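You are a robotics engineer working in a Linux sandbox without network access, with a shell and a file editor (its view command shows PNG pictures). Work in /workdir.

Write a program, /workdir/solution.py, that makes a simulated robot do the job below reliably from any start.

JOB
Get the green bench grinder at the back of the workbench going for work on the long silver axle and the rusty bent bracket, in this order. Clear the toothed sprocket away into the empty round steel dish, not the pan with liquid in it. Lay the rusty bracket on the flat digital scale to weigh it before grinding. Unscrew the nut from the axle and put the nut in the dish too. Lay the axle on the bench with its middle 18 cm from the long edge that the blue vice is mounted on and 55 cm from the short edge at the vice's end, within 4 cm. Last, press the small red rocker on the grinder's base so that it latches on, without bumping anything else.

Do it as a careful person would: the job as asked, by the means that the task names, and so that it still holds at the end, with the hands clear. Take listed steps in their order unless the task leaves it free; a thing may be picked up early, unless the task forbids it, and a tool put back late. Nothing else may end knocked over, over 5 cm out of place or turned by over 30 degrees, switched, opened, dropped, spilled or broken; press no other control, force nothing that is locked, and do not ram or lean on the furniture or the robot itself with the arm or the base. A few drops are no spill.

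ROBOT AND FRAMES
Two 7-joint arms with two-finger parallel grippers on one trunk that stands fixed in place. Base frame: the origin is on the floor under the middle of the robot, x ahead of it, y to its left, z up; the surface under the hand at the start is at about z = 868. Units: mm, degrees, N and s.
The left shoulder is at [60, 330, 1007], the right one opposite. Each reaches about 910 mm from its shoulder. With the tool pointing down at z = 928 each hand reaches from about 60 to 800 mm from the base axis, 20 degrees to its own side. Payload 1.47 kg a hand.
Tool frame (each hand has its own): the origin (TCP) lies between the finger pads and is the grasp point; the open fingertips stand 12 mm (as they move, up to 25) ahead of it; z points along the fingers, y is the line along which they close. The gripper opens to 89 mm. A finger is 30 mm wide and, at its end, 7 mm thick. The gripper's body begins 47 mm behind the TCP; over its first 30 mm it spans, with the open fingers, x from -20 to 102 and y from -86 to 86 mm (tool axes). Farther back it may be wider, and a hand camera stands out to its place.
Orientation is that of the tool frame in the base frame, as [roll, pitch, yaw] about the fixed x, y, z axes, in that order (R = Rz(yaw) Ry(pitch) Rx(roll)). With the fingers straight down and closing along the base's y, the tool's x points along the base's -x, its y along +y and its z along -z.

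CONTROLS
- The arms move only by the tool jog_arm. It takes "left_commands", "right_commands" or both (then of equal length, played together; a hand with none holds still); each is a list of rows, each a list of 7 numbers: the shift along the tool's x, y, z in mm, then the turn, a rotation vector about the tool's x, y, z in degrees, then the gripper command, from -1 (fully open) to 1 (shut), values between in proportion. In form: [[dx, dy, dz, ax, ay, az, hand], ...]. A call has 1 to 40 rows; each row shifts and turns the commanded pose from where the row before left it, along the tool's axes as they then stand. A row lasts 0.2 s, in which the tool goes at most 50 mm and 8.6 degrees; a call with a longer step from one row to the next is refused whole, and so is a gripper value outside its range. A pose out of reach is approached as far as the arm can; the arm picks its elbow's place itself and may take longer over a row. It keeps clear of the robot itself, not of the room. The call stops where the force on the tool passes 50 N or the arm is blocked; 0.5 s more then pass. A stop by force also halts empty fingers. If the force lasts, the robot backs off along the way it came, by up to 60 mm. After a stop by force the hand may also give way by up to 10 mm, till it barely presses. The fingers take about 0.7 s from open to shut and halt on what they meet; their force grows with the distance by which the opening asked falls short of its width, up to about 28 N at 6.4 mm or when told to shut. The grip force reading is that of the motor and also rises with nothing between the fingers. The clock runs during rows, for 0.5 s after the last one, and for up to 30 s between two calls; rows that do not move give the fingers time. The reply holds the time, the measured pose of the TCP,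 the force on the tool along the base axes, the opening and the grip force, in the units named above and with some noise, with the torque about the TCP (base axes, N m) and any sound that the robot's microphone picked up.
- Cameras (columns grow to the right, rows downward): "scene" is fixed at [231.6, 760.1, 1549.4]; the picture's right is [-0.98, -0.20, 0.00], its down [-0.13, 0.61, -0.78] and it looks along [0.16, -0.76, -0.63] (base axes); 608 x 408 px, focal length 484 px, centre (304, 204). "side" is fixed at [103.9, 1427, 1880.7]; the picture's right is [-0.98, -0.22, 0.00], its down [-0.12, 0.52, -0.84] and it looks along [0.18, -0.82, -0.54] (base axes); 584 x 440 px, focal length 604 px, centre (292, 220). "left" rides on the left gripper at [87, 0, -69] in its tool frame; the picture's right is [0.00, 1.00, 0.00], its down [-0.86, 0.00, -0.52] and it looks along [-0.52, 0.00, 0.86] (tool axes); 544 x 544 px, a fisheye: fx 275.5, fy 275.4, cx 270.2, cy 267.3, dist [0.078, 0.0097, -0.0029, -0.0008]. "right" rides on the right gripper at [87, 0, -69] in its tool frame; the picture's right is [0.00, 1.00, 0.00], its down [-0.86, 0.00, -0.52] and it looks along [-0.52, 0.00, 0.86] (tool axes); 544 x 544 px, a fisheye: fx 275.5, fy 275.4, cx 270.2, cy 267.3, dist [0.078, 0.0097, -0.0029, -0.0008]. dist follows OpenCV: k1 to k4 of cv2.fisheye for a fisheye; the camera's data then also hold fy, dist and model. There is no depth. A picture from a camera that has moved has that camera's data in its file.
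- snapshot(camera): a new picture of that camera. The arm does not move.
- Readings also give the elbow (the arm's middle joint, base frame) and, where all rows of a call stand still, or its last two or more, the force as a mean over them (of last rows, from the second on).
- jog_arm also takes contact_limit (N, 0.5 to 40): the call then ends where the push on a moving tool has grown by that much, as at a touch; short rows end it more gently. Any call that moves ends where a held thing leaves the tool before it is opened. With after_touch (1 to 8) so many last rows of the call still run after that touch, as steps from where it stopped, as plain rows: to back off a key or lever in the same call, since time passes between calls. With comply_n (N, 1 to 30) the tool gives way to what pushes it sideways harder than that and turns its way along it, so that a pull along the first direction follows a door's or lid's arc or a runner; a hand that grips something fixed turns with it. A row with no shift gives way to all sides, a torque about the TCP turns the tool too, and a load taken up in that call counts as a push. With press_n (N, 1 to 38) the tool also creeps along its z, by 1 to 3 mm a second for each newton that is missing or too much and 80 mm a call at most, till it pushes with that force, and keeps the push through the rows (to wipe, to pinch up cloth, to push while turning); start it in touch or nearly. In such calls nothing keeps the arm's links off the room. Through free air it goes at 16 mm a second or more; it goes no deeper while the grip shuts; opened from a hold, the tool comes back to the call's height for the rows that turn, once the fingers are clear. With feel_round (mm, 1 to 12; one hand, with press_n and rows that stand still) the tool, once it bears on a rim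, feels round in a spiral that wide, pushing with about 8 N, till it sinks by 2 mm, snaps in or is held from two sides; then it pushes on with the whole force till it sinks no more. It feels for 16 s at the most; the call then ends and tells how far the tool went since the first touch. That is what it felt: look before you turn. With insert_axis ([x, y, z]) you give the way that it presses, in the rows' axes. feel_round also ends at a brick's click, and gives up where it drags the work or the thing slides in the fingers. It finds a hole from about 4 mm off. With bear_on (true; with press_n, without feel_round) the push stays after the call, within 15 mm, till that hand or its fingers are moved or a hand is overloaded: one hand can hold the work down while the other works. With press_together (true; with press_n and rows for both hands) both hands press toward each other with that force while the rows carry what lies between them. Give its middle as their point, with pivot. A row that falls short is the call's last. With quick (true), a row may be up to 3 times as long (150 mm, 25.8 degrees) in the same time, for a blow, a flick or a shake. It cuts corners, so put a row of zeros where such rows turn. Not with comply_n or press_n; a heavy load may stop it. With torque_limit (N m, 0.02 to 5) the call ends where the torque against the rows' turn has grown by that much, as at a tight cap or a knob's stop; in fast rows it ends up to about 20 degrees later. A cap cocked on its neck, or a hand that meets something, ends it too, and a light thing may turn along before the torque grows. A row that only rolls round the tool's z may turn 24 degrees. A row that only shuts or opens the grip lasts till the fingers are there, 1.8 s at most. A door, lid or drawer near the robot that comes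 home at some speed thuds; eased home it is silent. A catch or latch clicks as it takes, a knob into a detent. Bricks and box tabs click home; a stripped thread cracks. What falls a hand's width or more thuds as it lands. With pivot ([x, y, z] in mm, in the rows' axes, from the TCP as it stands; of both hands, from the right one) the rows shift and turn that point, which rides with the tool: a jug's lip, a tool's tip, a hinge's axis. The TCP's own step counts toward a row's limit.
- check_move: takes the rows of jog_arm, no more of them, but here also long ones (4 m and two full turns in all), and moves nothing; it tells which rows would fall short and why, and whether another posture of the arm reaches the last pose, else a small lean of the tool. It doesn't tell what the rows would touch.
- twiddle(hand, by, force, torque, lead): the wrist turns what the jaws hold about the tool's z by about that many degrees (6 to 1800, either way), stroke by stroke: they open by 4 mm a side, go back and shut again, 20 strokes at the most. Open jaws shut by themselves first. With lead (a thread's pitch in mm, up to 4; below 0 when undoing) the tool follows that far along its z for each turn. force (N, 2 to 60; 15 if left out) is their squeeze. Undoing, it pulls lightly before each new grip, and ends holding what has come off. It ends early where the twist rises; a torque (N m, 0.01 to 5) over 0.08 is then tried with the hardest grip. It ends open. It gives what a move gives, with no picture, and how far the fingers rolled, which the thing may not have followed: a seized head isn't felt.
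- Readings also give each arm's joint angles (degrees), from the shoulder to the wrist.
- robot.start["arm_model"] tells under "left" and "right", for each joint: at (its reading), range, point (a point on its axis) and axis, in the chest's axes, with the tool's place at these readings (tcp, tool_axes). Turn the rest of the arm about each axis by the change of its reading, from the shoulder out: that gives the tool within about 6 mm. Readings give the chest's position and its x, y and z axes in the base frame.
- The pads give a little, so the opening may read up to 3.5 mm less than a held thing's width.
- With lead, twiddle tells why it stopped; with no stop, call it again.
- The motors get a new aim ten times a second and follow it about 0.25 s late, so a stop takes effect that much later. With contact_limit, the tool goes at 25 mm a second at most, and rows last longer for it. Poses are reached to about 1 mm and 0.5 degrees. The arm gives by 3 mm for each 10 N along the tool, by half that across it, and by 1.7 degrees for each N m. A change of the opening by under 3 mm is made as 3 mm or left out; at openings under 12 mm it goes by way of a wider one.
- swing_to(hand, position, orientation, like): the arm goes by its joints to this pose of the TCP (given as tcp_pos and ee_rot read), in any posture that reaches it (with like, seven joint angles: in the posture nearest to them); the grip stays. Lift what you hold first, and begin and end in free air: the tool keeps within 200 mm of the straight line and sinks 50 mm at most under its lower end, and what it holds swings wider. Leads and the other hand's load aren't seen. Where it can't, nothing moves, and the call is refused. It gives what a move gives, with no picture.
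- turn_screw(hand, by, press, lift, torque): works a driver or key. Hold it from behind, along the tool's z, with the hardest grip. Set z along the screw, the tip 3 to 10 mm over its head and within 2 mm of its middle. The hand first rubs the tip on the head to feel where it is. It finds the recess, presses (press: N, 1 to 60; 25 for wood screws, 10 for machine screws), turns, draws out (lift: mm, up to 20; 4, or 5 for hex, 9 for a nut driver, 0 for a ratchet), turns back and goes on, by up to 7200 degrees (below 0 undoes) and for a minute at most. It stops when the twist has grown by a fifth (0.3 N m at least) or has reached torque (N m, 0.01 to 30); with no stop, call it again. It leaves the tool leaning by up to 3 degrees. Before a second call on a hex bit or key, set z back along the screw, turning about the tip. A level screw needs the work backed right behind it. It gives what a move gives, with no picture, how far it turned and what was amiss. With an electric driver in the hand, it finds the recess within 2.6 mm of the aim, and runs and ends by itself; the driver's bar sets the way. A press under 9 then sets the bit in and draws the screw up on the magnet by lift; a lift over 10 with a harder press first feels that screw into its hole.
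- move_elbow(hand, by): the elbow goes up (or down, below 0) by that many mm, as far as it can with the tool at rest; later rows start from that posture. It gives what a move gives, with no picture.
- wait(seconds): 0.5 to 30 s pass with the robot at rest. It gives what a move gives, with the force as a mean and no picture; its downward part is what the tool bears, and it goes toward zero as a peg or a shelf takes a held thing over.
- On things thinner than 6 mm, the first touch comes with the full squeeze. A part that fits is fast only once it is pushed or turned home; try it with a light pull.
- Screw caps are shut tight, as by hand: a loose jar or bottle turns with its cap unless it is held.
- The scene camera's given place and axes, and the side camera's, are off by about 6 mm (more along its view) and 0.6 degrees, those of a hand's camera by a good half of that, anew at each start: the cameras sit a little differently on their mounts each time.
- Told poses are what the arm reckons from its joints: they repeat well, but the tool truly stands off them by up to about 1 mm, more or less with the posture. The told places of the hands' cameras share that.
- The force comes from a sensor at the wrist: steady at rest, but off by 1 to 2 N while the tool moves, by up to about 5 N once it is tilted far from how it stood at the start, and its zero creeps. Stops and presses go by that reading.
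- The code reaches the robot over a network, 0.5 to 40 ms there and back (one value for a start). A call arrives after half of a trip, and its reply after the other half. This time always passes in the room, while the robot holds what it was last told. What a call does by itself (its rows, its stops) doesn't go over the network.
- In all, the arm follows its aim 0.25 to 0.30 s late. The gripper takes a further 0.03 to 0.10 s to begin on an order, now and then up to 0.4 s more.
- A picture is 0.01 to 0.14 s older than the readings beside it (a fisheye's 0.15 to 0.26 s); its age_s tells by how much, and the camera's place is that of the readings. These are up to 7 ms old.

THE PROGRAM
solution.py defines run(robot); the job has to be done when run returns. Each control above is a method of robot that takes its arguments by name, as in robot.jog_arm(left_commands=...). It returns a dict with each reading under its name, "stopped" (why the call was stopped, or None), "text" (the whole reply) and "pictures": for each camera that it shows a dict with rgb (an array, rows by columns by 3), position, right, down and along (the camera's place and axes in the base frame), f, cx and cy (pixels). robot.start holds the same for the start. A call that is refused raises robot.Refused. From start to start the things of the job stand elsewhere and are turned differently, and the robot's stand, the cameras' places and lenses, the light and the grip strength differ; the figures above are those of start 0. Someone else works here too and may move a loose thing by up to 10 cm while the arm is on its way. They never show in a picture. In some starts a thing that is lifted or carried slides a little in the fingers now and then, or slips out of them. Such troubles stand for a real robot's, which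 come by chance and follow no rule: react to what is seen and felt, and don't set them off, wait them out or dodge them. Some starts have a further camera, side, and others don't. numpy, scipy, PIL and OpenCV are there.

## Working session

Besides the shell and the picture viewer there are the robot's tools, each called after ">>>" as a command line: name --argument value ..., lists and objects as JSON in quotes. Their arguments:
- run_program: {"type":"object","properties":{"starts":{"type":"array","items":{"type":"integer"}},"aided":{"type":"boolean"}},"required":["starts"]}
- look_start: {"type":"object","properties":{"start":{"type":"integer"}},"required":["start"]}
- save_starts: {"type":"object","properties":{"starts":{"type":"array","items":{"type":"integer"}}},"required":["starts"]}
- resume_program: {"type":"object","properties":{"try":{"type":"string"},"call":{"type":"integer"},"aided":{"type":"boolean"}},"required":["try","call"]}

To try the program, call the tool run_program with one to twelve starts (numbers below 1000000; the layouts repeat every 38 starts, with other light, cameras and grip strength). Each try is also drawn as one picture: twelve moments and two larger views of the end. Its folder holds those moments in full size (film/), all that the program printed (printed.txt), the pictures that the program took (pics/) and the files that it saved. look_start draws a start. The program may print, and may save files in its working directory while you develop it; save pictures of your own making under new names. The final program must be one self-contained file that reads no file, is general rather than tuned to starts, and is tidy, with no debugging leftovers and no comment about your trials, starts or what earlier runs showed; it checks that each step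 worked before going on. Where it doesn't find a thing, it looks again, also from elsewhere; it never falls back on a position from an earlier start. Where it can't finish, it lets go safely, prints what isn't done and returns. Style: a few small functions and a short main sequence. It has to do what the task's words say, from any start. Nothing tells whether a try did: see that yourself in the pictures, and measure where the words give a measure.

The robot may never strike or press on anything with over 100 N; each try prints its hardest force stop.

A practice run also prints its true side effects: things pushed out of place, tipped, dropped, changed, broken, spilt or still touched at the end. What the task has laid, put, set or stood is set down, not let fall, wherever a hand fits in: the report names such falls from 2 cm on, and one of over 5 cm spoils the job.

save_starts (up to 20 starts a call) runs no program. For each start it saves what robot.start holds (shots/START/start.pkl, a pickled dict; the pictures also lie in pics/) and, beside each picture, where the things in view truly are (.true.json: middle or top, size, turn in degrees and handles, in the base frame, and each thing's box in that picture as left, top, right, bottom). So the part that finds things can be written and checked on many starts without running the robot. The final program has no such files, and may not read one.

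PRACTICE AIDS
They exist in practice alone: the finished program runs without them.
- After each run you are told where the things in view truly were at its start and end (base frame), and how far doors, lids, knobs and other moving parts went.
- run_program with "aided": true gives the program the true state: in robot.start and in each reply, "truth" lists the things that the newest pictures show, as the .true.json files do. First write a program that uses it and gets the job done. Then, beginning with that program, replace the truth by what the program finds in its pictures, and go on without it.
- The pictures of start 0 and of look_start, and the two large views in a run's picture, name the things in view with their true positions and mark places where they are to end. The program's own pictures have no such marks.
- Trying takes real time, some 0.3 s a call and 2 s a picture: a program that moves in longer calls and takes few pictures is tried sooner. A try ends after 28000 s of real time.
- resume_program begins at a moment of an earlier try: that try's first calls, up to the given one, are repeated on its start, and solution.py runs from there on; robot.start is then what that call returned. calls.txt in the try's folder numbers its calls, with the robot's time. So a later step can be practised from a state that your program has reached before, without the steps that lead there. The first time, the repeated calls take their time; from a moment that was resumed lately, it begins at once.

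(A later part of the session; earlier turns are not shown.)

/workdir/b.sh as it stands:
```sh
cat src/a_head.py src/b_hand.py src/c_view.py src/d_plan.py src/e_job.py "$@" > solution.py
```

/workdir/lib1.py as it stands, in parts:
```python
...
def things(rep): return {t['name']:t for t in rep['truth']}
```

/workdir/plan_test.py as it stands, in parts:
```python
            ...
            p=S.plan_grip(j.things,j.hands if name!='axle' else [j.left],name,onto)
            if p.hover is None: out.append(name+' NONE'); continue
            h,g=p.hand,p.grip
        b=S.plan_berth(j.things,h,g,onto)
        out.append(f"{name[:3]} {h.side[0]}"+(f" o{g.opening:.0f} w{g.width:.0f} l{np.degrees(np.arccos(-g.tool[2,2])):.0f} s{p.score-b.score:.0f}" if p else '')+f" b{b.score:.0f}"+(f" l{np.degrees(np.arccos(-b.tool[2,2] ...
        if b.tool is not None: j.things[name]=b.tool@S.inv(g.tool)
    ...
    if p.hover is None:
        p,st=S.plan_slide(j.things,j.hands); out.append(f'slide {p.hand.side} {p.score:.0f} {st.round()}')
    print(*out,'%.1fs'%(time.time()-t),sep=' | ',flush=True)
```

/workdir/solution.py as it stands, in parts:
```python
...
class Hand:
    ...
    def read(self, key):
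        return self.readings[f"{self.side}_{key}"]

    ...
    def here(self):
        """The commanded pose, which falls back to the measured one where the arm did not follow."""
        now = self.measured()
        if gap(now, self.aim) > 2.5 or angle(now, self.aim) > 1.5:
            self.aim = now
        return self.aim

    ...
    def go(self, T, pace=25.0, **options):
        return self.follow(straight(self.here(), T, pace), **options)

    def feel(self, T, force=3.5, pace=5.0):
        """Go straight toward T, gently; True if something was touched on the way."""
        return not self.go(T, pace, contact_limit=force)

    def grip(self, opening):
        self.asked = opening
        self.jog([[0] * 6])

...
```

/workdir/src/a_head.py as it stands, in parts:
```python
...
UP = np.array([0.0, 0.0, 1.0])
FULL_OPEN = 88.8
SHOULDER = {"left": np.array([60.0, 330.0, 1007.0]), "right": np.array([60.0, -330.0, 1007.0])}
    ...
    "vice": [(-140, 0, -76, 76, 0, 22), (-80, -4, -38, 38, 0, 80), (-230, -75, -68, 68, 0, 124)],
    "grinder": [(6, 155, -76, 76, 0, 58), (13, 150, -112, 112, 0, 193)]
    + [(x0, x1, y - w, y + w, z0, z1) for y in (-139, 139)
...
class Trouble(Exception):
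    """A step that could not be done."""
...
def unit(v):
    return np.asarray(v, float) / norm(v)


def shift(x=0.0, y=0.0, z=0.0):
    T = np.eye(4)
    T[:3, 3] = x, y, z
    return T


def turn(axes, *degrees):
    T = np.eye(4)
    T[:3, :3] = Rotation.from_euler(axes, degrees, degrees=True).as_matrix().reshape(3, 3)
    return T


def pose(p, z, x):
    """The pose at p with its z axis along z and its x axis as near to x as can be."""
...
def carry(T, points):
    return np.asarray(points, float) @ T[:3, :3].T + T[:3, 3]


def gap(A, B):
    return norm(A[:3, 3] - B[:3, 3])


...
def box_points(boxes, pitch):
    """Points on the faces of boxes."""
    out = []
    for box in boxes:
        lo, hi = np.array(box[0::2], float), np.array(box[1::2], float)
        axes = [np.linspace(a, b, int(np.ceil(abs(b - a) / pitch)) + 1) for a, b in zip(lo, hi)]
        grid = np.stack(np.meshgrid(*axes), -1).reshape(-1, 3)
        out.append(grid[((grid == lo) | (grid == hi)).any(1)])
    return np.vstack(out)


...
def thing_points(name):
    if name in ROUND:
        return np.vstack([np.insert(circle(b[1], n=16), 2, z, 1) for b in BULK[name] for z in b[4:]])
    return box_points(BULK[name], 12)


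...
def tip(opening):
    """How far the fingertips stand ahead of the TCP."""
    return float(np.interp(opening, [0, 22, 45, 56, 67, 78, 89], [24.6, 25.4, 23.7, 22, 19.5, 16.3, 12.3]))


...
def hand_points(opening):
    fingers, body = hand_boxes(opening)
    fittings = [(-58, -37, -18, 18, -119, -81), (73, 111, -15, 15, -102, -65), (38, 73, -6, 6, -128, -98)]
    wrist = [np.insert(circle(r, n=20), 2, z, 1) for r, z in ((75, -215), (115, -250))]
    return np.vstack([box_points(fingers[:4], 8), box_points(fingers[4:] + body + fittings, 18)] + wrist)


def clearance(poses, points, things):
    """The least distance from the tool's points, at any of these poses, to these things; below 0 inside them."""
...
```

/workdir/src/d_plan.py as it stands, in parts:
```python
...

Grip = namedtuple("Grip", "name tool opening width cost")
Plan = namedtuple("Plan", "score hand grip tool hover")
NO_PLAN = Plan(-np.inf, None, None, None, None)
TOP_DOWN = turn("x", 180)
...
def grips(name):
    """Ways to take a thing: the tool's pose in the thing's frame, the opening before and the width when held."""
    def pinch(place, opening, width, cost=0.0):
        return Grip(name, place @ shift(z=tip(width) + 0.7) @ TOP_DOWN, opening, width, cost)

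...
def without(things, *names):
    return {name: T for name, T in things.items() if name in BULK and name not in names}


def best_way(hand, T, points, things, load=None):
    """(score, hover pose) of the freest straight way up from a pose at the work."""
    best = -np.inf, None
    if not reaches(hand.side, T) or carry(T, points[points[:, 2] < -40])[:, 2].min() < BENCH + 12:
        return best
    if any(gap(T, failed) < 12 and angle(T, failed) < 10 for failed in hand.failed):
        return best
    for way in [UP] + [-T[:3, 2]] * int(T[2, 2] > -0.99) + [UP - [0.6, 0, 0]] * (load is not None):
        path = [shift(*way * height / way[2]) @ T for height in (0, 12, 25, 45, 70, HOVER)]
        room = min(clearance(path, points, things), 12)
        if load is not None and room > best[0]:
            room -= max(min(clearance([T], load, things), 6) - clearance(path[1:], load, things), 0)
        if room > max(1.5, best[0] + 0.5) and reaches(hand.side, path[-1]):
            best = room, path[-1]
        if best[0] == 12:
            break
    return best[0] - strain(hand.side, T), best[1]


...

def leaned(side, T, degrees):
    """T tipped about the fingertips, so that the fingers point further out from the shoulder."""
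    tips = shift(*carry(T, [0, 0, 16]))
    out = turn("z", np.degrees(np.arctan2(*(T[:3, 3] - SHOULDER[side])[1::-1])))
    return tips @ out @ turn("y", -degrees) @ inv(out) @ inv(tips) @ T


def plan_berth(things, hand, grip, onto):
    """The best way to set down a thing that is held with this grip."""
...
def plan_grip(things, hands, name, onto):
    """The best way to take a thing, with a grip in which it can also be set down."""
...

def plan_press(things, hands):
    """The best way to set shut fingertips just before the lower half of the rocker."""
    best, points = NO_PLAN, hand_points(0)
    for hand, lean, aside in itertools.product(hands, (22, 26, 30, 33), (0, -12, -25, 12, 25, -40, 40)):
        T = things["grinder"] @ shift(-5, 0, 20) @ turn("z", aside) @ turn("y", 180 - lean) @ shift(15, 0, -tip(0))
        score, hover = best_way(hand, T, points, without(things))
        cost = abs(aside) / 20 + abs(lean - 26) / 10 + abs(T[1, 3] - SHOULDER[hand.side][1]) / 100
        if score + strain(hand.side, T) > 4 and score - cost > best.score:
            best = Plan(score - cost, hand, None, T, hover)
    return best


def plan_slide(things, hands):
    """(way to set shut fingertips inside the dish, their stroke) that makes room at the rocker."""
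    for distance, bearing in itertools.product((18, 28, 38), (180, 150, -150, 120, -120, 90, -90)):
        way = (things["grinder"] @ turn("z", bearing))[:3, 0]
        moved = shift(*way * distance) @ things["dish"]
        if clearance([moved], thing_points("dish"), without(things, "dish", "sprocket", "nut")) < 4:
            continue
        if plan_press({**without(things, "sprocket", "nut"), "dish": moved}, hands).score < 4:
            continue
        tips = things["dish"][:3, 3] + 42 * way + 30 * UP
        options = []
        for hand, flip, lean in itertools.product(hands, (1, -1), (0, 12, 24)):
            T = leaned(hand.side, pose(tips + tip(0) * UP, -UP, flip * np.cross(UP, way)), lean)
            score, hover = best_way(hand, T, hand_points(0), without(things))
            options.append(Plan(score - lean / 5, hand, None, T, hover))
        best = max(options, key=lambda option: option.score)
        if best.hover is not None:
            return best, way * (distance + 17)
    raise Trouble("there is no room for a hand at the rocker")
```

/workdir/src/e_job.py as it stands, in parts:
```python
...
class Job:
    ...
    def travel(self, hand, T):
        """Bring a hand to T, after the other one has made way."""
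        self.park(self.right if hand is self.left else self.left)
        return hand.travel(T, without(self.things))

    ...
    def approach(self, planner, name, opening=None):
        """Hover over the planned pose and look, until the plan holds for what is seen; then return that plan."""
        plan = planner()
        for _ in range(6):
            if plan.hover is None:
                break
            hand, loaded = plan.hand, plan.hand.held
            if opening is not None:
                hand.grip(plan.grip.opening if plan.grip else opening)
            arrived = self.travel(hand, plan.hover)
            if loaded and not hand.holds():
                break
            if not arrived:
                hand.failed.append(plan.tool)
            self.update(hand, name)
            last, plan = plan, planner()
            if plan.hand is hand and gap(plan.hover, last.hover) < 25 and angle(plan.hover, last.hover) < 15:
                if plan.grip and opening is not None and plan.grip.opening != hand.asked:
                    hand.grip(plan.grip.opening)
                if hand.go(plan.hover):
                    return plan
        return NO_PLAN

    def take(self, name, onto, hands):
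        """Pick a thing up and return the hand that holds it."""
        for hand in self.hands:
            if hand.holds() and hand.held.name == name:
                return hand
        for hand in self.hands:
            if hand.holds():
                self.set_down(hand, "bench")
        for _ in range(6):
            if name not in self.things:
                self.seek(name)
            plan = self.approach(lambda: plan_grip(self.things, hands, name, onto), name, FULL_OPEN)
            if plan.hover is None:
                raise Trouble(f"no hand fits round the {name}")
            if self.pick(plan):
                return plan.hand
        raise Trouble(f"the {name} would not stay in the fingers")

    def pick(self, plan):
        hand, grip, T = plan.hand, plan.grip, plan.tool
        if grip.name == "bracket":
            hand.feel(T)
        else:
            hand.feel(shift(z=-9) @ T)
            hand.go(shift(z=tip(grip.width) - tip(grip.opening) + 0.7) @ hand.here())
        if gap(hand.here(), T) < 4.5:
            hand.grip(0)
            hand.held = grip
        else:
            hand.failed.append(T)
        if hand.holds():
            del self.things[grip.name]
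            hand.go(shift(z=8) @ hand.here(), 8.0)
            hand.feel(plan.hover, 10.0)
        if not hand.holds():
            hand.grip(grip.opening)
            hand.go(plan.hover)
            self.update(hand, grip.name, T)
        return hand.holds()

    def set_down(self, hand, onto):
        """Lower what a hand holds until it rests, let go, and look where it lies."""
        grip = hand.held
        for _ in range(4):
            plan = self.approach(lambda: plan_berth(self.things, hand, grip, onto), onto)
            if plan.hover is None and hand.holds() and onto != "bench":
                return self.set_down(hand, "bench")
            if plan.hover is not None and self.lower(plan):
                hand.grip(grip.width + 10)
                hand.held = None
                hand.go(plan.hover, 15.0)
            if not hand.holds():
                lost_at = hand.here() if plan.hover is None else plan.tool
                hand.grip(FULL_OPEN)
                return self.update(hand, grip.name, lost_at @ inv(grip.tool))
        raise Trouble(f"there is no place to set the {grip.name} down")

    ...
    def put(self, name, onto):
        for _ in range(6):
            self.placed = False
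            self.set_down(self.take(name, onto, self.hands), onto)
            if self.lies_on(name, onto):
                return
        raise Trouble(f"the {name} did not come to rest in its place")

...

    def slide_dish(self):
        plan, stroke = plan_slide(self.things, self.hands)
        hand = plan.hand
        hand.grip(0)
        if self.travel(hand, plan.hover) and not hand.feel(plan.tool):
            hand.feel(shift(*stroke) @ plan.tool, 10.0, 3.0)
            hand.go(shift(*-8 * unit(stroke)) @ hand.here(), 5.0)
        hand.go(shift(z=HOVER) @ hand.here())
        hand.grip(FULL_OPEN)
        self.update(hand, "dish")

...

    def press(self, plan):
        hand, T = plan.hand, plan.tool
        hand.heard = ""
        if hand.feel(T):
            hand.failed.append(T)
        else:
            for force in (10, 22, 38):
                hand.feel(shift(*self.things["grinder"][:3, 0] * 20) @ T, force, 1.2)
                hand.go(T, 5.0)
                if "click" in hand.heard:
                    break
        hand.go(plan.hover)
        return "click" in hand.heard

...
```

```bash
cd /workdir; python - <<'E'
s=open('src/a_head.py').read()
s=s.replace('''"grinder": [(6, 155, -76, 76, 0, 58), (13, 150, -112, 112, 0, 193)]''','''"grinder": [(0, 6, -9, 9, 12, 44), (6, 155, -76, 76, 0, 58), (30, 150, -112, 112, 56, 80),
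                (13, 150, -112, 112, 80, 193)]''')
open('src/a_head.py','w').write(s)
s=open('src/d_plan.py').read()
s=s.replace('''    out = []
    for lean, flip in''','''    out = [pinch(shift(x) @ turn("z", flip), 44, 30, 6 + abs(x - 10) / 8) for x in (10, -10) for flip in (0, 180)]
    for lean, flip in''')
i=s.index('def plan_press')
s=s[:i]+'''def plan_press(things, hands):
    """The best way to set shut fingertips just before the lower half of the rocker."""
    best, points = NO_PLAN, hand_points(0)
    for hand, lean, aside in itertools.product(hands, (22, 26, 30, 33), (0, -12, -25, 12, 25, -40, 40)):
        T = things["grinder"] @ shift(-7, 0, 20) @ turn("z", aside) @ turn("y", 180 - lean) @ shift(15, 0, -tip(0))
        score, hover = best_way(hand, T, points, without(things), least=3.5)
        cost = abs(aside) / 20 + abs(lean - 26) / 10 + abs(T[1, 3] - SHOULDER[hand.side][1]) / 100
        if score - cost > best.score:
            best = Plan(score - cost, hand, None, T, hover)
    return best


def plan_slide(things, hands, name, planner):
    """(way to set shut fingertips on a thing, their stroke) so that the planner then finds room."""
    inside = name == "dish"
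    around = without(things, name, *(("sprocket", "nut") if inside else ()))
    distances = (18, 28, 38) if inside else (40, 70)
    for distance, bearing in itertools.product(distances, (180, 150, -150, 120, -120, 90, -90, 0)):
        way = (things["bench"] @ turn("z", bearing))[:3, 0]
        moved = shift(*way * distance) @ things[name]
        if (carry(inv(things["bench"]), moved[:3, 3])[:2].min() < 50 or clearance([moved], thing_points(name), around) < 4
                or planner({**things, name: moved}).score < 2):
            continue
        tips, options = things[name][:3, 3] + (42 * way + 30 * UP if inside else 2 * UP), []
        for hand, roll, lean in itertools.product(hands, (0, 180) if inside else (0, 90, 180, 270), (0, 12, 24, 34)):
            T = shift(*tips) @ pose([0, 0, 0], UP, way) @ turn("zy", roll + 90, 0)
            T = leaned(hand.side, T @ TOP_DOWN @ shift(z=-tip(0)), lean, tip(0))
            score, hover = best_way(hand, T, hand_points(0), without(things) if inside else around)
            options.append(Plan(score - lean / 8, hand, None, T, hover))
        best = max(options, key=lambda option: option.score)
        if best.hover is not None:
            return best, way * (distance + 17 * inside)
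    raise Trouble(f"there is no room for a hand at the {name}")
'''
s=s.replace('''T = shift(*tips) @ pose([0, 0, 0], UP, way) @ turn("zy", roll + 90, 0)
            T = leaned(hand.side, T @ TOP_DOWN @ shift(z=-tip(0)), lean, tip(0))''','''T = leaned(hand.side, pose(tips, -UP, way) @ turn("z", roll + 90) @ shift(z=-tip(0)), lean, tip(0))''')
s=s.replace('''def leaned(side, T, degrees):''','''def leaned(side, T, degrees, ahead=16):''').replace("carry(T, [0, 0, 16])","carry(T, [0, 0, ahead])")
s=s.replace("def best_way(hand, T, points, things, load=None):","def best_way(hand, T, points, things, load=None, least=1.5):").replace("room > max(1.5, best[0] + 0.5)","room > max(least, best[0] + 0.5)")
open('src/d_plan.py','w').write(s)
s=open('src/e_job.py').read()
i,k=s.index('    def slide_dish'),s.index('    def press(')
s=s[:i]+'''    def slide(self, name, planner):
        """Draw a thing along the bench with shut fingertips, until the planner finds room."""
        plan, stroke = plan_slide(self.things, self.hands, name, planner)
        hand = plan.hand
        hand.grip(0)
        if self.travel(hand, plan.hover):
            touched = hand.feel(shift(z=-3) @ plan.tool, 4.0, 3.0)
            if touched != (name == "dish") and gap(hand.here(), plan.tool) < 14:
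                hand.feel(shift(*stroke) @ hand.here(), 20.0, 3.0)
            hand.go(shift(*8 * (UP - unit(stroke) * (name == "dish"))) @ hand.here(), 5.0)
            hand.go(shift(*stroke * (name != "dish")) @ plan.hover)
        hand.grip(FULL_OPEN)
        self.update(hand, name)

    def switch_on(self):
        for _ in range(4):
            plan = self.approach(lambda things: plan_press(things, self.hands), "grinder", 0)
            if plan.hover is None:
                self.slide("dish", lambda things: plan_press(things, self.hands))
            elif self.press(plan):
                return
        raise Trouble("the rocker did not latch")

'''+s[k:]
s=s.replace("plan = planner()","plan = planner(self.things)").replace("last, plan = plan, planner()","last, plan = plan, planner(self.things)")
s=s.replace('''            plan = self.approach(lambda: plan_grip(self.things, hands, name, onto), name, FULL_OPEN)
            if plan.hover is None:
                raise Trouble(f"no hand fits round the {name}")
            if self.pick(plan):
''','''            plan = self.approach(lambda things: plan_grip(things, hands, name, onto), name, FULL_OPEN)
            if plan.hover is None:
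                self.slide(name, lambda things: plan_grip(things, hands, name, onto))
            elif self.pick(plan):
''').replace("lambda: plan_berth(self.things,","lambda things: plan_berth(things,")
s=s.replace('''        if grip.name == "bracket":
            hand.feel(T)''','''        if grip.tool[2, 3] > 27:
            hand.feel(T)''')
s=s.replace("            self.placed = False\n","")
open('src/e_job.py','w').write(s)
s=open('plan_test.py').read()
s=s.replace('''            if p.hover is None: out.append(name+' NONE'); continue
''','''            if p.hover is None:
                q,st=S.plan_slide(j.things,j.hands,name,lambda t:S.plan_grip(t,j.hands,name,onto)); out.append(f'slide {q.hand.side} {q.score:.0f} {st.round()} {q.tool[:3,2].round(1)} {q.tool[:3,0].round(1)}')
                j.things[name]=S.shift(*st)@j.things[name]; p=S.plan_grip(j.things,j.hands,name,onto)
''').replace("S.plan_slide(j.things,j.hands);","S.plan_slide(j.things,j.hands,'dish',lambda t:S.plan_press(t,j.hands));")
open('plan_test.py','w').write(s)
E
sh b.sh src/z_truth.py src/z_log.py; python plan_test.py 0 2 5 7 8 10 15 25 37 2>&1 | grep -v -i warn; python -c "
import solution as S
print(sorted({round(g.tool[2,3],1) for n in ('bracket','sprocket','nut','axle') for g in S.grips(n)}))"
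```

```text
0 | spr l o89 w72 l0 s8 b4 l0 | bra l o34 w4 l0 s6 b10 l0 | axl l o45 w12 l0 s7 b9 l0 | nut r b1 l0 | press 3.1r | 6.8s
2 | spr l o89 w72 l0 s7 b4 l0 | bra r o50 w30 l22 s-4 b10 l22 | axl l o45 w12 l0 s7 b9 l0 | nut r b1 l0 | press 2.1r | 5.8s
5 | spr l o89 w72 l0 s8 b4 l0 | slide right 6 [-40.   0.   0.] [ 0.5  0.2 -0.8] [-0.1  1.   0.2] | bra r o34 w4 l42 s2 b10 l42 | axl l o45 w12 l0 s7 b9 l0 | nut r b1 l0 | press 3.1r | 10.2s
7 | spr l o89 w72 l0 s8 b4 l0 | bra r o50 w30 l42 s-7 b10 l42 | axl l o45 w12 l0 s7 b9 l0 | nut r b1 l0 | press 3.1r | 6.4s
8 | spr r o89 w72 l0 s7 b4 l0 | bra l o34 w4 l0 s6 b10 l0 | axl l o45 w12 l0 s7 b9 l0 | nut r b-0 l0 | press -inf | slide right 5 [-55.   0.   0.] | 19.5s
10 | spr l o89 w72 l0 s8 b4 l0 | bra l o44 w30 l0 s1 b10 l0 | axl l o45 w12 l0 s7 b9 l0 | nut r b1 l0 | press 2.7r | 7.9s
15 | spr l o89 w72 l0 s8 b4 l0 | bra r o50 w30 l42 s-12 b10 l42 | axl l o45 w12 l0 s7 b9 l0 | nut r b1 l0 | press 2.7r | 8.6s
25 | spr l o89 w72 l0 s8 b4 l0 | bra r o18 w4 l22 s-5 b9 l22 | axl l o45 w12 l0 s7 b9 l0 | nut r b1 l0 | press 3.1r | 5.7s
37 | spr l o89 w72 l0 s8 b4 l0 | slide right -0 [-40.   0.   0.] [ 0.5  0.3 -0.8] [ 0.1 -1.  -0.3] | bra l o34 w4 l0 s6 b10 l0 | axl l o45 w12 l0 s7 b9 l0 | nut r b1 l0 | press 3.1r | 17.9s
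[np.float64(18.7), np.float64(25.5), np.float64(25.7), np.float64(26.0), np.float64(30.0), np.float64(32.0), np.float64(32.8), np.float64(34.6), np.float64(34.8), np.float64(35.8), np.float64(36.4), np.float64(36.6), np.float64(37.8), np.float64(38.4)]
```

```bash
cd /workdir; python - <<'E'
s=open('src/d_plan.py').read()
s=s.replace('''Grip = namedtuple("Grip", "name tool opening width cost")''','''Grip = namedtuple("Grip", "name tool opening width cost low", defaults=[False])''')
s=s.replace("@ TOP_DOWN, opening, width, cost)","@ TOP_DOWN, opening, width, cost, low=True)")
s=s.replace("distances = (18, 28, 38) if inside","distances = (12, 22, 32) if inside").replace(".score < 2)",".score < -3)").replace("distance + 17 * inside","distance + 23 * inside")
open('src/d_plan.py','w').write(s)
s=open('src/e_job.py').read()
s=s.replace('''        if grip.tool[2, 3] > 27:
            hand.feel(T)
        else:
            hand.feel(shift(z=-9) @ T)
            hand.go(shift(z=tip(grip.width) - tip(grip.opening) + 0.7) @ hand.here())
''','''        if hand.feel(shift(z=-9 * grip.low) @ T) and grip.low:
            hand.go(shift(z=tip(grip.width) - tip(grip.opening) + 0.7) @ hand.here())
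''')
open('src/e_job.py','w').write(s)
E
sh b.sh src/z_truth.py src/z_log.py; python plan_test.py 8 2>&1 | grep -v -i warn
```

```text
Traceback (most recent call last):
  File "/workdir/plan_test.py", line 23, in <module>
    p,st=S.plan_slide(j.things,j.hands,'dish',lambda t:S.plan_press(t,j.hands)); out.append(f'slide {p.hand.side} {p.score:.0f} {st.round()}')
         ~~~~~~~~~~~~^^^^^^^^^^^^^^^^^^^^^^^^^^^^^^^^^^^^^^^^^^^^^^^^^^^^^^^^^^
  File "/workdir/solution.py", line 455, in plan_slide
    raise Trouble(f"there is no room for a hand at the {name}")
solution.Trouble: there is no room for a hand at the dish
```

>>> run_program --starts '[1,2,5,8,10,23]' --aided true

```text
start 1: the program ran to its end; ended at 502 s after 113 calls; force stops 0; side effects: none; picture: runs/009_start1/film.png
truly, at the start (base frame, mm): greasy drive sprocket middle [461.0, 265.0, 873.0], turned 7.0 degrees; steel parts dish middle [698.0, -103.0, 889.0], turned 86.0 degrees; rusty exhaust hanger middle [591.0, -269.0, 885.0], turned -71.0 degrees; kitchen scale pan top [748.0, 120.0, 886.0], turned -90.0 degrees; front wheel axle middle [430.0, 109.0, 878.0], turned 0.0 degrees; workbench top [750.0, 497.0, 868.0], turned -90.0 degrees; bench grinder switch middle [844.0, -170.0, 896.0], turned to -7.0 degrees (shut -7.0, open 7.0); vice jaw middle [400.0, -220.0, 938.0], slid to 0.0 (shut 0.0, open 80.0); vice screw bar middle [325.0, -220.0, 914.0], turned to 0.0 degrees (shut 0.0, open 200.0); axle nut middle [430.0, 17.0, 878.0], turned 0.0 degrees; kitchen scale tare button middle [644.0, 65.0, 887.0], slid to -0.0 (shut 0.0, open 2.0)
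truly, at the end (base frame, mm): greasy drive sprocket middle [698.0, -102.0, 887.0], turned -34.0 degrees; steel parts dish middle [698.0, -103.0, 889.0], turned 86.0 degrees; rusty exhaust hanger middle [746.0, 122.0, 903.0], turned -60.0 degrees; kitchen scale pan top [748.0, 120.0, 886.0], turned -90.0 degrees; front wheel axle middle [572.0, 160.0, 876.0], turned -180.0 degrees; workbench top [750.0, 497.0, 868.0], turned -90.0 degrees; bench grinder switch middle [844.0, -170.0, 896.0], turned to 7.0 degrees (shut -7.0, open 7.0); vice screw bar middle [325.0, -220.0, 914.0], turned to 0.0 degrees (shut 0.0, open 200.0); vice jaw middle [400.0, -220.0, 938.0], slid to 0.0 (shut 0.0, open 80.0)
truly, parts that move: bench grinder switch turns from -7 (shut) to 7 (open) degrees: -7 at the start, -7 to 7 on the way, 7 at the end; vice jaw slides from 0 (shut) to 80 (open) mm: 0 at the start, 0 to 0 on the way, 0 at the end; vice screw bar turns from 0 (shut) to 200 (open) degrees: 0 at the start, 0 to 0 on the way, 0 at the end; kitchen scale tare button slides from 0 (shut) to 2 (open) mm: -0 at the start, -0 to -0 on the way, -0 at the end; bench grinder wheels turns from 0 (shut) to 180 (open) degrees: 0 at the start, 0 to 11768.4 on the way, 11768.4 at the end; degreaser spray bottle trigger turns from 0 (shut) to 20 (open) degrees: -0 at the start, -0 to -0 on the way, -0 at the end
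real time 738 cpu 16

start 2: the program ran to its end; ended at 478 s after 107 calls; force stops 0; side effects: none; picture: runs/009_start2/film.png
truly, at the start (base frame, mm): greasy drive sprocket middle [535.0, 152.0, 873.0], turned -109.0 degrees; steel parts dish middle [568.0, -61.0, 889.0], turned -97.0 degrees; rusty exhaust hanger middle [788.0, -161.0, 885.0], turned -174.0 degrees; kitchen scale pan top [748.0, 120.0, 886.0], turned -90.0 degrees; front wheel axle middle [430.0, 109.0, 878.0], turned 0.0 degrees; workbench top [750.0, 497.0, 868.0], turned -90.0 degrees; bench grinder switch middle [844.0, -170.0, 896.0], turned to -7.0 degrees (shut -7.0, open 7.0); vice jaw middle [400.0, -220.0, 938.0], slid to 0.0 (shut 0.0, open 80.0); vice screw bar middle [325.0, -220.0, 914.0], turned to 0.0 degrees (shut 0.0, open 200.0); axle nut middle [430.0, 17.0, 878.0], turned 0.0 degrees
truly, at the end (base frame, mm): greasy drive sprocket middle [572.0, -43.0, 887.0], turned -125.0 degrees; steel parts dish middle [568.0, -61.0, 889.0], turned -97.0 degrees; rusty exhaust hanger middle [749.0, 122.0, 903.0], turned -140.0 degrees; kitchen scale pan top [748.0, 120.0, 886.0], turned -90.0 degrees; front wheel axle middle [570.0, 159.0, 876.0], turned -179.0 degrees; workbench top [750.0, 497.0, 868.0], turned -90.0 degrees; bench grinder switch middle [844.0, -170.0, 896.0], turned to 7.0 degrees (shut -7.0, open 7.0); vice screw bar middle [325.0, -220.0, 914.0], turned to 0.0 degrees (shut 0.0, open 200.0); vice jaw middle [400.0, -220.0, 938.0], slid to 0.0 (shut 0.0, open 80.0)
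truly, parts that move: bench grinder switch turns from -7 (shut) to 7 (open) degrees: -7 at the start, -7 to 7 on the way, 7 at the end; vice jaw slides from 0 (shut) to 80 (open) mm: 0 at the start, 0 to 0 on the way, 0 at the end; vice screw bar turns from 0 (shut) to 200 (open) degrees: 0 at the start, 0 to 0 on the way, 0 at the end; bench grinder wheels turns from 0 (shut) to 180 (open) degrees: 0 at the start, 0 to 11623.5 on the way, 11623.5 at the end; kitchen scale tare button slides from 0 (shut) to 2 (open) mm: -0 at the start, -0 to -0 on the way, -0 at the end; degreaser spray bottle trigger turns from 0 (shut) to 20 (open) degrees: -0 at the start, -0 to -0 on the way, -0 at the end
real time 695 cpu 13

start 5: the program ran to its end; ended at 555 s after 140 calls; force stops 0; side effects: none; picture: runs/009_start5/film.png
truly, at the start (base frame, mm): greasy drive sprocket middle [406.0, 162.0, 873.0], turned 6.0 degrees; steel parts dish middle [380.0, 0.0, 889.0], turned -90.0 degrees; rusty exhaust hanger middle [676.0, -128.0, 885.0], turned -85.0 degrees; kitchen scale pan top [598.0, 170.0, 886.0], turned -90.0 degrees; front wheel axle middle [280.0, 159.0, 878.0], turned 0.0 degrees; workbench top [600.0, 547.0, 868.0], turned -90.0 degrees; bench grinder switch middle [694.0, -120.0, 896.0], turned to -7.0 degrees (shut -7.0, open 7.0); vice jaw middle [250.0, -170.0, 938.0], slid to 0.0 (shut 0.0, open 80.0); kitchen scale tare button middle [494.0, 115.0, 887.0], slid to -0.0 (shut 0.0, open 2.0); axle nut middle [280.0, 67.0, 878.0], turned 0.0 degrees; vice screw bar middle [175.0, -170.0, 914.0], turned to 0.0 degrees (shut 0.0, open 200.0); kitchen scale middle [580.0, 170.0, 877.0], turned -90.0 degrees
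truly, at the end (base frame, mm): greasy drive sprocket middle [389.0, -9.0, 887.0], turned -24.0 degrees; steel parts dish middle [380.0, 0.0, 889.0], turned -90.0 degrees; rusty exhaust hanger middle [599.0, 171.0, 903.0], turned -60.0 degrees; kitchen scale pan top [598.0, 170.0, 886.0], turned -90.0 degrees; front wheel axle middle [422.0, 210.0, 876.0], turned -180.0 degrees; workbench top [600.0, 547.0, 868.0], turned -90.0 degrees; bench grinder switch middle [694.0, -120.0, 896.0], turned to 7.0 degrees (shut -7.0, open 7.0); red sorting tray middle [470.0, -570.0, 978.0], turned -90.0 degrees; yellow sorting tray middle [470.0, -705.0, 978.0], turned -86.0 degrees; vice jaw middle [250.0, -170.0, 938.0], slid to 0.0 (shut 0.0, open 80.0); vice screw bar middle [175.0, -170.0, 914.0], turned to 0.0 degrees (shut 0.0, open 200.0)
truly, parts that move: bench grinder switch turns from -7 (shut) to 7 (open) degrees: -7 at the start, -7 to 7 on the way, 7 at the end; vice jaw slides from 0 (shut) to 80 (open) mm: 0 at the start, 0 to 0 on the way, 0 at the end; kitchen scale tare button slides from 0 (shut) to 2 (open) mm: -0 at the start, -0 to -0 on the way, -0 at the end; vice screw bar turns from 0 (shut) to 200 (open) degrees: 0 at the start, 0 to 0 on the way, 0 at the end; degreaser spray bottle trigger turns from 0 (shut) to 20 (open) degrees: -0 at the start, -0 to -0 on the way, -0 at the end; bench grinder wheels turns from 0 (shut) to 180 (open) degrees: 0 at the start, 0 to 9921.5 on the way, 9921.5 at the end
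real time 828 cpu 26

start 8: the program ran to its end; ended at 484 s after 105 calls; force stops 0; side effects: none; picture: runs/009_start8/film.png
truly, at the start (base frame, mm): greasy drive sprocket middle [369.0, 249.0, 873.0], turned 21.0 degrees; steel parts dish middle [597.0, -115.0, 889.0], turned -127.0 degrees; rusty exhaust hanger middle [443.0, -221.0, 885.0], turned 92.0 degrees; kitchen scale pan top [598.0, 170.0, 886.0], turned -90.0 degrees; front wheel axle middle [280.0, 159.0, 878.0], turned 0.0 degrees; workbench top [600.0, 547.0, 868.0], turned -90.0 degrees; bench grinder switch middle [694.0, -120.0, 896.0], turned to -7.0 degrees (shut -7.0, open 7.0); vice jaw middle [250.0, -170.0, 938.0], slid to 0.0 (shut 0.0, open 80.0); axle nut middle [280.0, 67.0, 878.0], turned 0.0 degrees; kitchen scale tare button middle [494.0, 115.0, 887.0], slid to -0.0 (shut 0.0, open 2.0); vice screw bar middle [175.0, -170.0, 914.0], turned to 0.0 degrees (shut 0.0, open 200.0); kitchen scale middle [580.0, 170.0, 877.0], turned -90.0 degrees; round engine cover middle [572.0, 414.0, 877.0], turned -70.0 degrees; bench grinder wheels middle [770.0, -120.0, 993.0], turned to 0.0 degrees (shut 0.0, open 180.0)
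truly, at the end (base frame, mm): greasy drive sprocket middle [586.0, -117.0, 887.0], turned -38.0 degrees; steel parts dish middle [597.0, -115.0, 889.0], turned -127.0 degrees; rusty exhaust hanger middle [597.0, 170.0, 903.0], turned 80.0 degrees; kitchen scale pan top [598.0, 170.0, 886.0], turned -90.0 degrees; front wheel axle middle [420.0, 209.0, 876.0], turned -180.0 degrees; workbench top [600.0, 547.0, 868.0], turned -90.0 degrees; bench grinder switch middle [694.0, -120.0, 896.0], turned to -7.0 degrees (shut -7.0, open 7.0); red sorting tray middle [470.0, -570.0, 978.0], turned -90.0 degrees; yellow sorting tray middle [470.0, -705.0, 978.0], turned -86.0 degrees; vice jaw middle [250.0, -170.0, 938.0], slid to 0.0 (shut 0.0, open 80.0); degreaser spray bottle trigger middle [670.0, -529.0, 1140.0], turned to -0.0 degrees (shut 0.0, open 20.0); vice screw bar middle [175.0, -170.0, 914.0], turned to 0.0 degrees (shut 0.0, open 200.0)
truly, parts that move: bench grinder switch turns from -7 (shut) to 7 (open) degrees: -7 at the start, -7 to -7 on the way, -7 at the end; vice jaw slides from 0 (shut) to 80 (open) mm: 0 at the start, 0 to 0 on the way, 0 at the end; kitchen scale tare button slides from 0 (shut) to 2 (open) mm: -0 at the start, -0 to -0 on the way, -0 at the end; vice screw bar turns from 0 (shut) to 200 (open) degrees: 0 at the start, 0 to 0 on the way, 0 at the end; bench grinder wheels turns from 0 (shut) to 180 (open) degrees: 0 at the start, 0 to 0 on the way, 0 at the end; degreaser spray bottle trigger turns from 0 (shut) to 20 (open) degrees: -0 at the start, -0 to -0 on the way, -0 at the end
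Stopped, as there is no room for a hand at the dish. Not done: switch the grinder on
real time 715 cpu 32

start 10: the program ran to its end; ended at 475 s after 113 calls; force stops 0; side effects: none; picture: runs/009_start10/film.png
truly, at the start (base frame, mm): greasy drive sprocket middle [423.0, 422.0, 873.0], turned -160.0 degrees; steel parts dish middle [380.0, 50.0, 889.0], turned -90.0 degrees; rusty exhaust hanger middle [550.0, 57.0, 885.0], turned 99.0 degrees; kitchen scale pan top [598.0, 220.0, 886.0], turned -90.0 degrees; front wheel axle middle [280.0, 209.0, 878.0], turned 0.0 degrees; workbench top [600.0, 597.0, 868.0], turned -90.0 degrees; bench grinder switch middle [694.0, -70.0, 896.0], turned to -7.0 degrees (shut -7.0, open 7.0); vice jaw middle [250.0, -120.0, 938.0], slid to 0.0 (shut 0.0, open 80.0); kitchen scale tare button middle [494.0, 165.0, 887.0], slid to -0.0 (shut 0.0, open 2.0); axle nut middle [280.0, 117.0, 878.0], turned 0.0 degrees; bench grinder wheels middle [770.0, -70.0, 993.0], turned to 0.0 degrees (shut 0.0, open 180.0); kitchen scale middle [580.0, 220.0, 877.0], turned -90.0 degrees; vice screw bar middle [175.0, -120.0, 914.0], turned to 0.0 degrees (shut 0.0, open 200.0); round engine cover middle [572.0, 464.0, 877.0], turned -70.0 degrees
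truly, at the end (base frame, mm): greasy drive sprocket middle [389.0, 39.0, 887.0], turned 130.0 degrees; steel parts dish middle [380.0, 50.0, 889.0], turned -90.0 degrees; rusty exhaust hanger middle [599.0, 220.0, 903.0], turned 160.0 degrees; kitchen scale pan top [598.0, 220.0, 886.0], turned -90.0 degrees; front wheel axle middle [420.0, 259.0, 876.0], turned -180.0 degrees; workbench top [600.0, 597.0, 868.0], turned -90.0 degrees; bench grinder switch middle [694.0, -70.0, 896.0], turned to 7.0 degrees (shut -7.0, open 7.0); red sorting tray middle [470.0, -520.0, 978.0], turned -90.0 degrees; yellow sorting tray middle [470.0, -655.0, 978.0], turned -86.0 degrees
truly, parts that move: bench grinder switch turns from -7 (shut) to 7 (open) degrees: -7 at the start, -7 to 7 on the way, 7 at the end; vice jaw slides from 0 (shut) to 80 (open) mm: 0 at the start, 0 to 0 on the way, 0 at the end; kitchen scale tare button slides from 0 (shut) to 2 (open) mm: -0 at the start, -0 to -0 on the way, -0 at the end; bench grinder wheels turns from 0 (shut) to 180 (open) degrees: 0 at the start, 0 to 11696 on the way, 11696 at the end; vice screw bar turns from 0 (shut) to 200 (open) degrees: 0 at the start, 0 to 0 on the way, 0 at the end; degreaser spray bottle trigger turns from 0 (shut) to 20 (open) degrees: -0 at the start, -0 to -0 on the way, -0 at the end
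real time 722 cpu 17

start 23: the program ran to its end; ended at 489 s after 114 calls; force stops 0; side effects: none; picture: runs/009_start23/film.png
truly, at the start (base frame, mm): greasy drive sprocket middle [273.0, 334.0, 873.0], turned 7.0 degrees; steel parts dish middle [380.0, 0.0, 889.0], turned -90.0 degrees; rusty exhaust hanger middle [568.0, -129.0, 885.0], turned 92.0 degrees; kitchen scale pan top [598.0, 170.0, 886.0], turned -90.0 degrees; front wheel axle middle [280.0, 159.0, 878.0], turned 0.0 degrees; workbench top [600.0, 548.0, 868.0], turned -90.0 degrees; bench grinder switch middle [695.0, -120.0, 896.0], turned to -7.0 degrees (shut -7.0, open 7.0); vice jaw middle [250.0, -170.0, 938.0], slid to 0.0 (shut 0.0, open 80.0); kitchen scale tare button middle [494.0, 115.0, 887.0], slid to -0.0 (shut 0.0, open 2.0); axle nut middle [280.0, 67.0, 878.0], turned 0.0 degrees; kitchen scale middle [580.0, 170.0, 877.0], turned -90.0 degrees; round engine cover middle [572.0, 414.0, 877.0], turned -70.0 degrees; vice screw bar middle [175.0, -170.0, 914.0], turned to 0.0 degrees (shut 0.0, open 200.0); alloy brake lever middle [692.0, 373.0, 874.0], turned -82.0 degrees
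truly, at the end (base frame, mm): greasy drive sprocket middle [389.0, -12.0, 887.0], turned -50.0 degrees; steel parts dish middle [380.0, 0.0, 889.0], turned -90.0 degrees; rusty exhaust hanger middle [598.0, 168.0, 903.0], turned 80.0 degrees; kitchen scale pan top [598.0, 170.0, 886.0], turned -90.0 degrees; front wheel axle middle [422.0, 211.0, 876.0], turned 180.0 degrees; workbench top [600.0, 548.0, 868.0], turned -90.0 degrees; bench grinder switch middle [695.0, -120.0, 896.0], turned to 7.0 degrees (shut -7.0, open 7.0); red sorting tray middle [470.0, -570.0, 978.0], turned -90.0 degrees; yellow sorting tray middle [470.0, -705.0, 978.0], turned -86.0 degrees; vice jaw middle [250.0, -170.0, 938.0], slid to 0.0 (shut 0.0, open 80.0); degreaser spray bottle trigger middle [670.0, -529.0, 1140.0], turned to -0.0 degrees (shut 0.0, open 20.0); vice screw bar middle [175.0, -170.0, 914.0], turned to 0.0 degrees (shut 0.0, open 200.0)
truly, parts that move: bench grinder switch turns from -7 (shut) to 7 (open) degrees: -7 at the start, -7 to 7 on the way, 7 at the end; vice jaw slides from 0 (shut) to 80 (open) mm: 0 at the start, 0 to 0 on the way, 0 at the end; kitchen scale tare button slides from 0 (shut) to 2 (open) mm: -0 at the start, -0 to -0 on the way, -0 at the end; vice screw bar turns from 0 (shut) to 200 (open) degrees: 0 at the start, 0 to 0 on the way, 0 at the end; degreaser spray bottle trigger turns from 0 (shut) to 20 (open) degrees: -0 at the start, -0 to -0 on the way, -0 at the end; bench grinder wheels turns from 0 (shut) to 180 (open) degrees: 0 at the start, 0 to 18864.9 on the way, 18864.9 at the end
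real time 723 cpu 15
```

```bash
cd /workdir; for s in 1 2 5 8 10 23; do echo "== $s"; grep -h "truth:\|stopped\|heard" runs/009_start$s/log.txt | grep -v "TOUCH$" | sed 's/J \[[^]]*\]//' | cut -c1-190; done; grep -n "slide" runs/009_start5/log.txt | sed 's/J \[[^]]*\]//' | cut -c1-150
```

```text
== 1
 415.8 r twist_nut/unscrew/<module> [574.1, -56.3, 1085.7] w 18.8 F [0.2, 0.5, 0.0]  fingers rolled: -720.0 | strokes: 6 | stopped: it has come off its thread and is still held
== 2
  56.3 l travel/travel/approach [570.6, -33.4, 1006.0] w 0.0 F [0.3, 0.4, 0.2]  stopped in row 7 (left hand): the held thing left the tool; the commanded pose is now the measured one
 397.6 r twist_nut/unscrew/<module> [576.0, -55.2, 1088.0] w 18.8 F [-0.6, 0.7, -4.0]  fingers rolled: -720.0 | strokes: 6 | stopped: it has come off its thread and is still held
== 5
 473.1 r twist_nut/unscrew/<module> [427.0, -1.8, 1076.0] w 18.8 F [-0.7, 0.2, -0.6]  fingers rolled: -720.0 | strokes: 6 | stopped: it has come off its thread and is still held
== 8
 413.6 r twist_nut/unscrew/<module> [424.9, 1.8, 1086.4] w 18.8 F [0.4, 0.2, -0.7]  fingers rolled: -720.0 | strokes: 6 | stopped: it has come off its thread and is still held
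== 10
 392.4 r twist_nut/unscrew/<module> [426.7, 52.5, 1083.2] w 18.9 F [0.8, -0.1, 0.4]  fingers rolled: -720.0 | strokes: 6 | stopped: it has come off its thread and is still held
== 23
 401.3 r twist_nut/unscrew/<module> [429.2, 2.0, 1081.4] w 18.8 F [0.3, -0.8, 0.4]  fingers rolled: -720.0 | strokes: 6 | stopped: it has come off its thread and is still held
38:  75.5 r grip/slide/take [230.4, -519.6, 1190.1] w 0.0 F [-0.1, 0.3, -0.2] 
40:  85.2 r travel/travel/slide [595.5, -153.1, 995.8] w 0.0 F [0.0, -0.1, -0.6] 
41:  93.7 r feel/slide/take [657.9, -132.3, 900.5] w 0.0 F [-0.2, 0.1, -0.2] 
42:  94.7 r feel/slide/take [656.1, -134.3, 898.6] w 0.0 F [0.0, -0.4, 1.7]  stopped in row 2 (right hand): TOUCH
43:  98.1 r feel/slide/take [615.9, -135.5, 897.1] w 0.0 F [-0.3, 0.2, -0.7] 
44:  99.0 r slide/take/put [615.5, -135.4, 905.1] w 0.0 F [0.0, 0.0, -0.3] 
45: 100.7 r slide/take/put [555.5, -155.3, 993.4] w 0.0 F [-0.1, 0.0, -0.2] 
46: 102.0 r grip/slide/take [555.6, -155.2, 993.2] w 88.8 F [0.0, 0.2, -0.3] 
47:   look 11 right ['_update', 'slide', 'take']
48: 107.0 r grip/slide/take [555.6, -155.2, 993.2] w 0.0 F [-0.1, 0.1, -0.3] 
49: 108.1 r travel/travel/slide [595.5, -156.5, 993.4] w 0.0 F [-0.2, 0.0, -0.2] 
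50: 116.8 r feel/slide/take [656.3, -136.1, 898.6] w 0.0 F [-0.2, 0.0, 0.5]  stopped in row 40 (right hand): TOUCH
51: 120.1 r feel/slide/take [616.9, -136.9, 897.8] w 0.0 F [0.2, 0.1, -0.3] 
52: 121.1 r slide/take/put [616.5, -136.9, 905.6] w 0.0 F [0.0, 0.1, -0.4] 
53: 122.8 r slide/take/put [554.7, -155.7, 994.2] w 0.0 F [-0.1, 0.1, -0.3] 
54: 124.1 r grip/slide/take [554.9, -155.9, 994.2] w 88.5 F [-0.1, 0.1, -0.2] 
55:   look 12 right ['_update', 'slide', 'take']
56: 129.1 r grip/slide/take [554.9, -155.9, 994.2] w 0.0 F [-0.1, 0.1, -0.2] 
57: 130.0 r travel/travel/slide [596.7, -155.8, 994.2] w 0.0 F [-0.3, -0.1, 0.1] 
58: 138.6 r feel/slide/take [659.0, -134.8, 898.4] w 0.0 F [-0.4, 0.0, 0.8] 
59: 139.7 r feel/slide/take [660.2, -134.7, 898.4] w 0.0 F [0.9, 0.4, 1.5]  stopped in row 3 (right hand): TOUCH
60: 143.0 r feel/slide/take [620.2, -135.8, 898.5] w 0.0 F [1.9, -0.1, 3.1] 
61: 144.1 r slide/take/put [619.5, -135.5, 904.8] w 0.0 F [0.0, 0.1, -0.3] 
62: 145.8 r slide/take/put [555.4, -154.7, 994.4] w 0.0 F [0.0, 0.0, -0.2] 
63: 147.2 r grip/slide/take [555.5, -154.7, 994.1] w 88.8 F [0.0, 0.0, -0.3] 
64:   look 13 right ['_update', 'slide', 'take']
```

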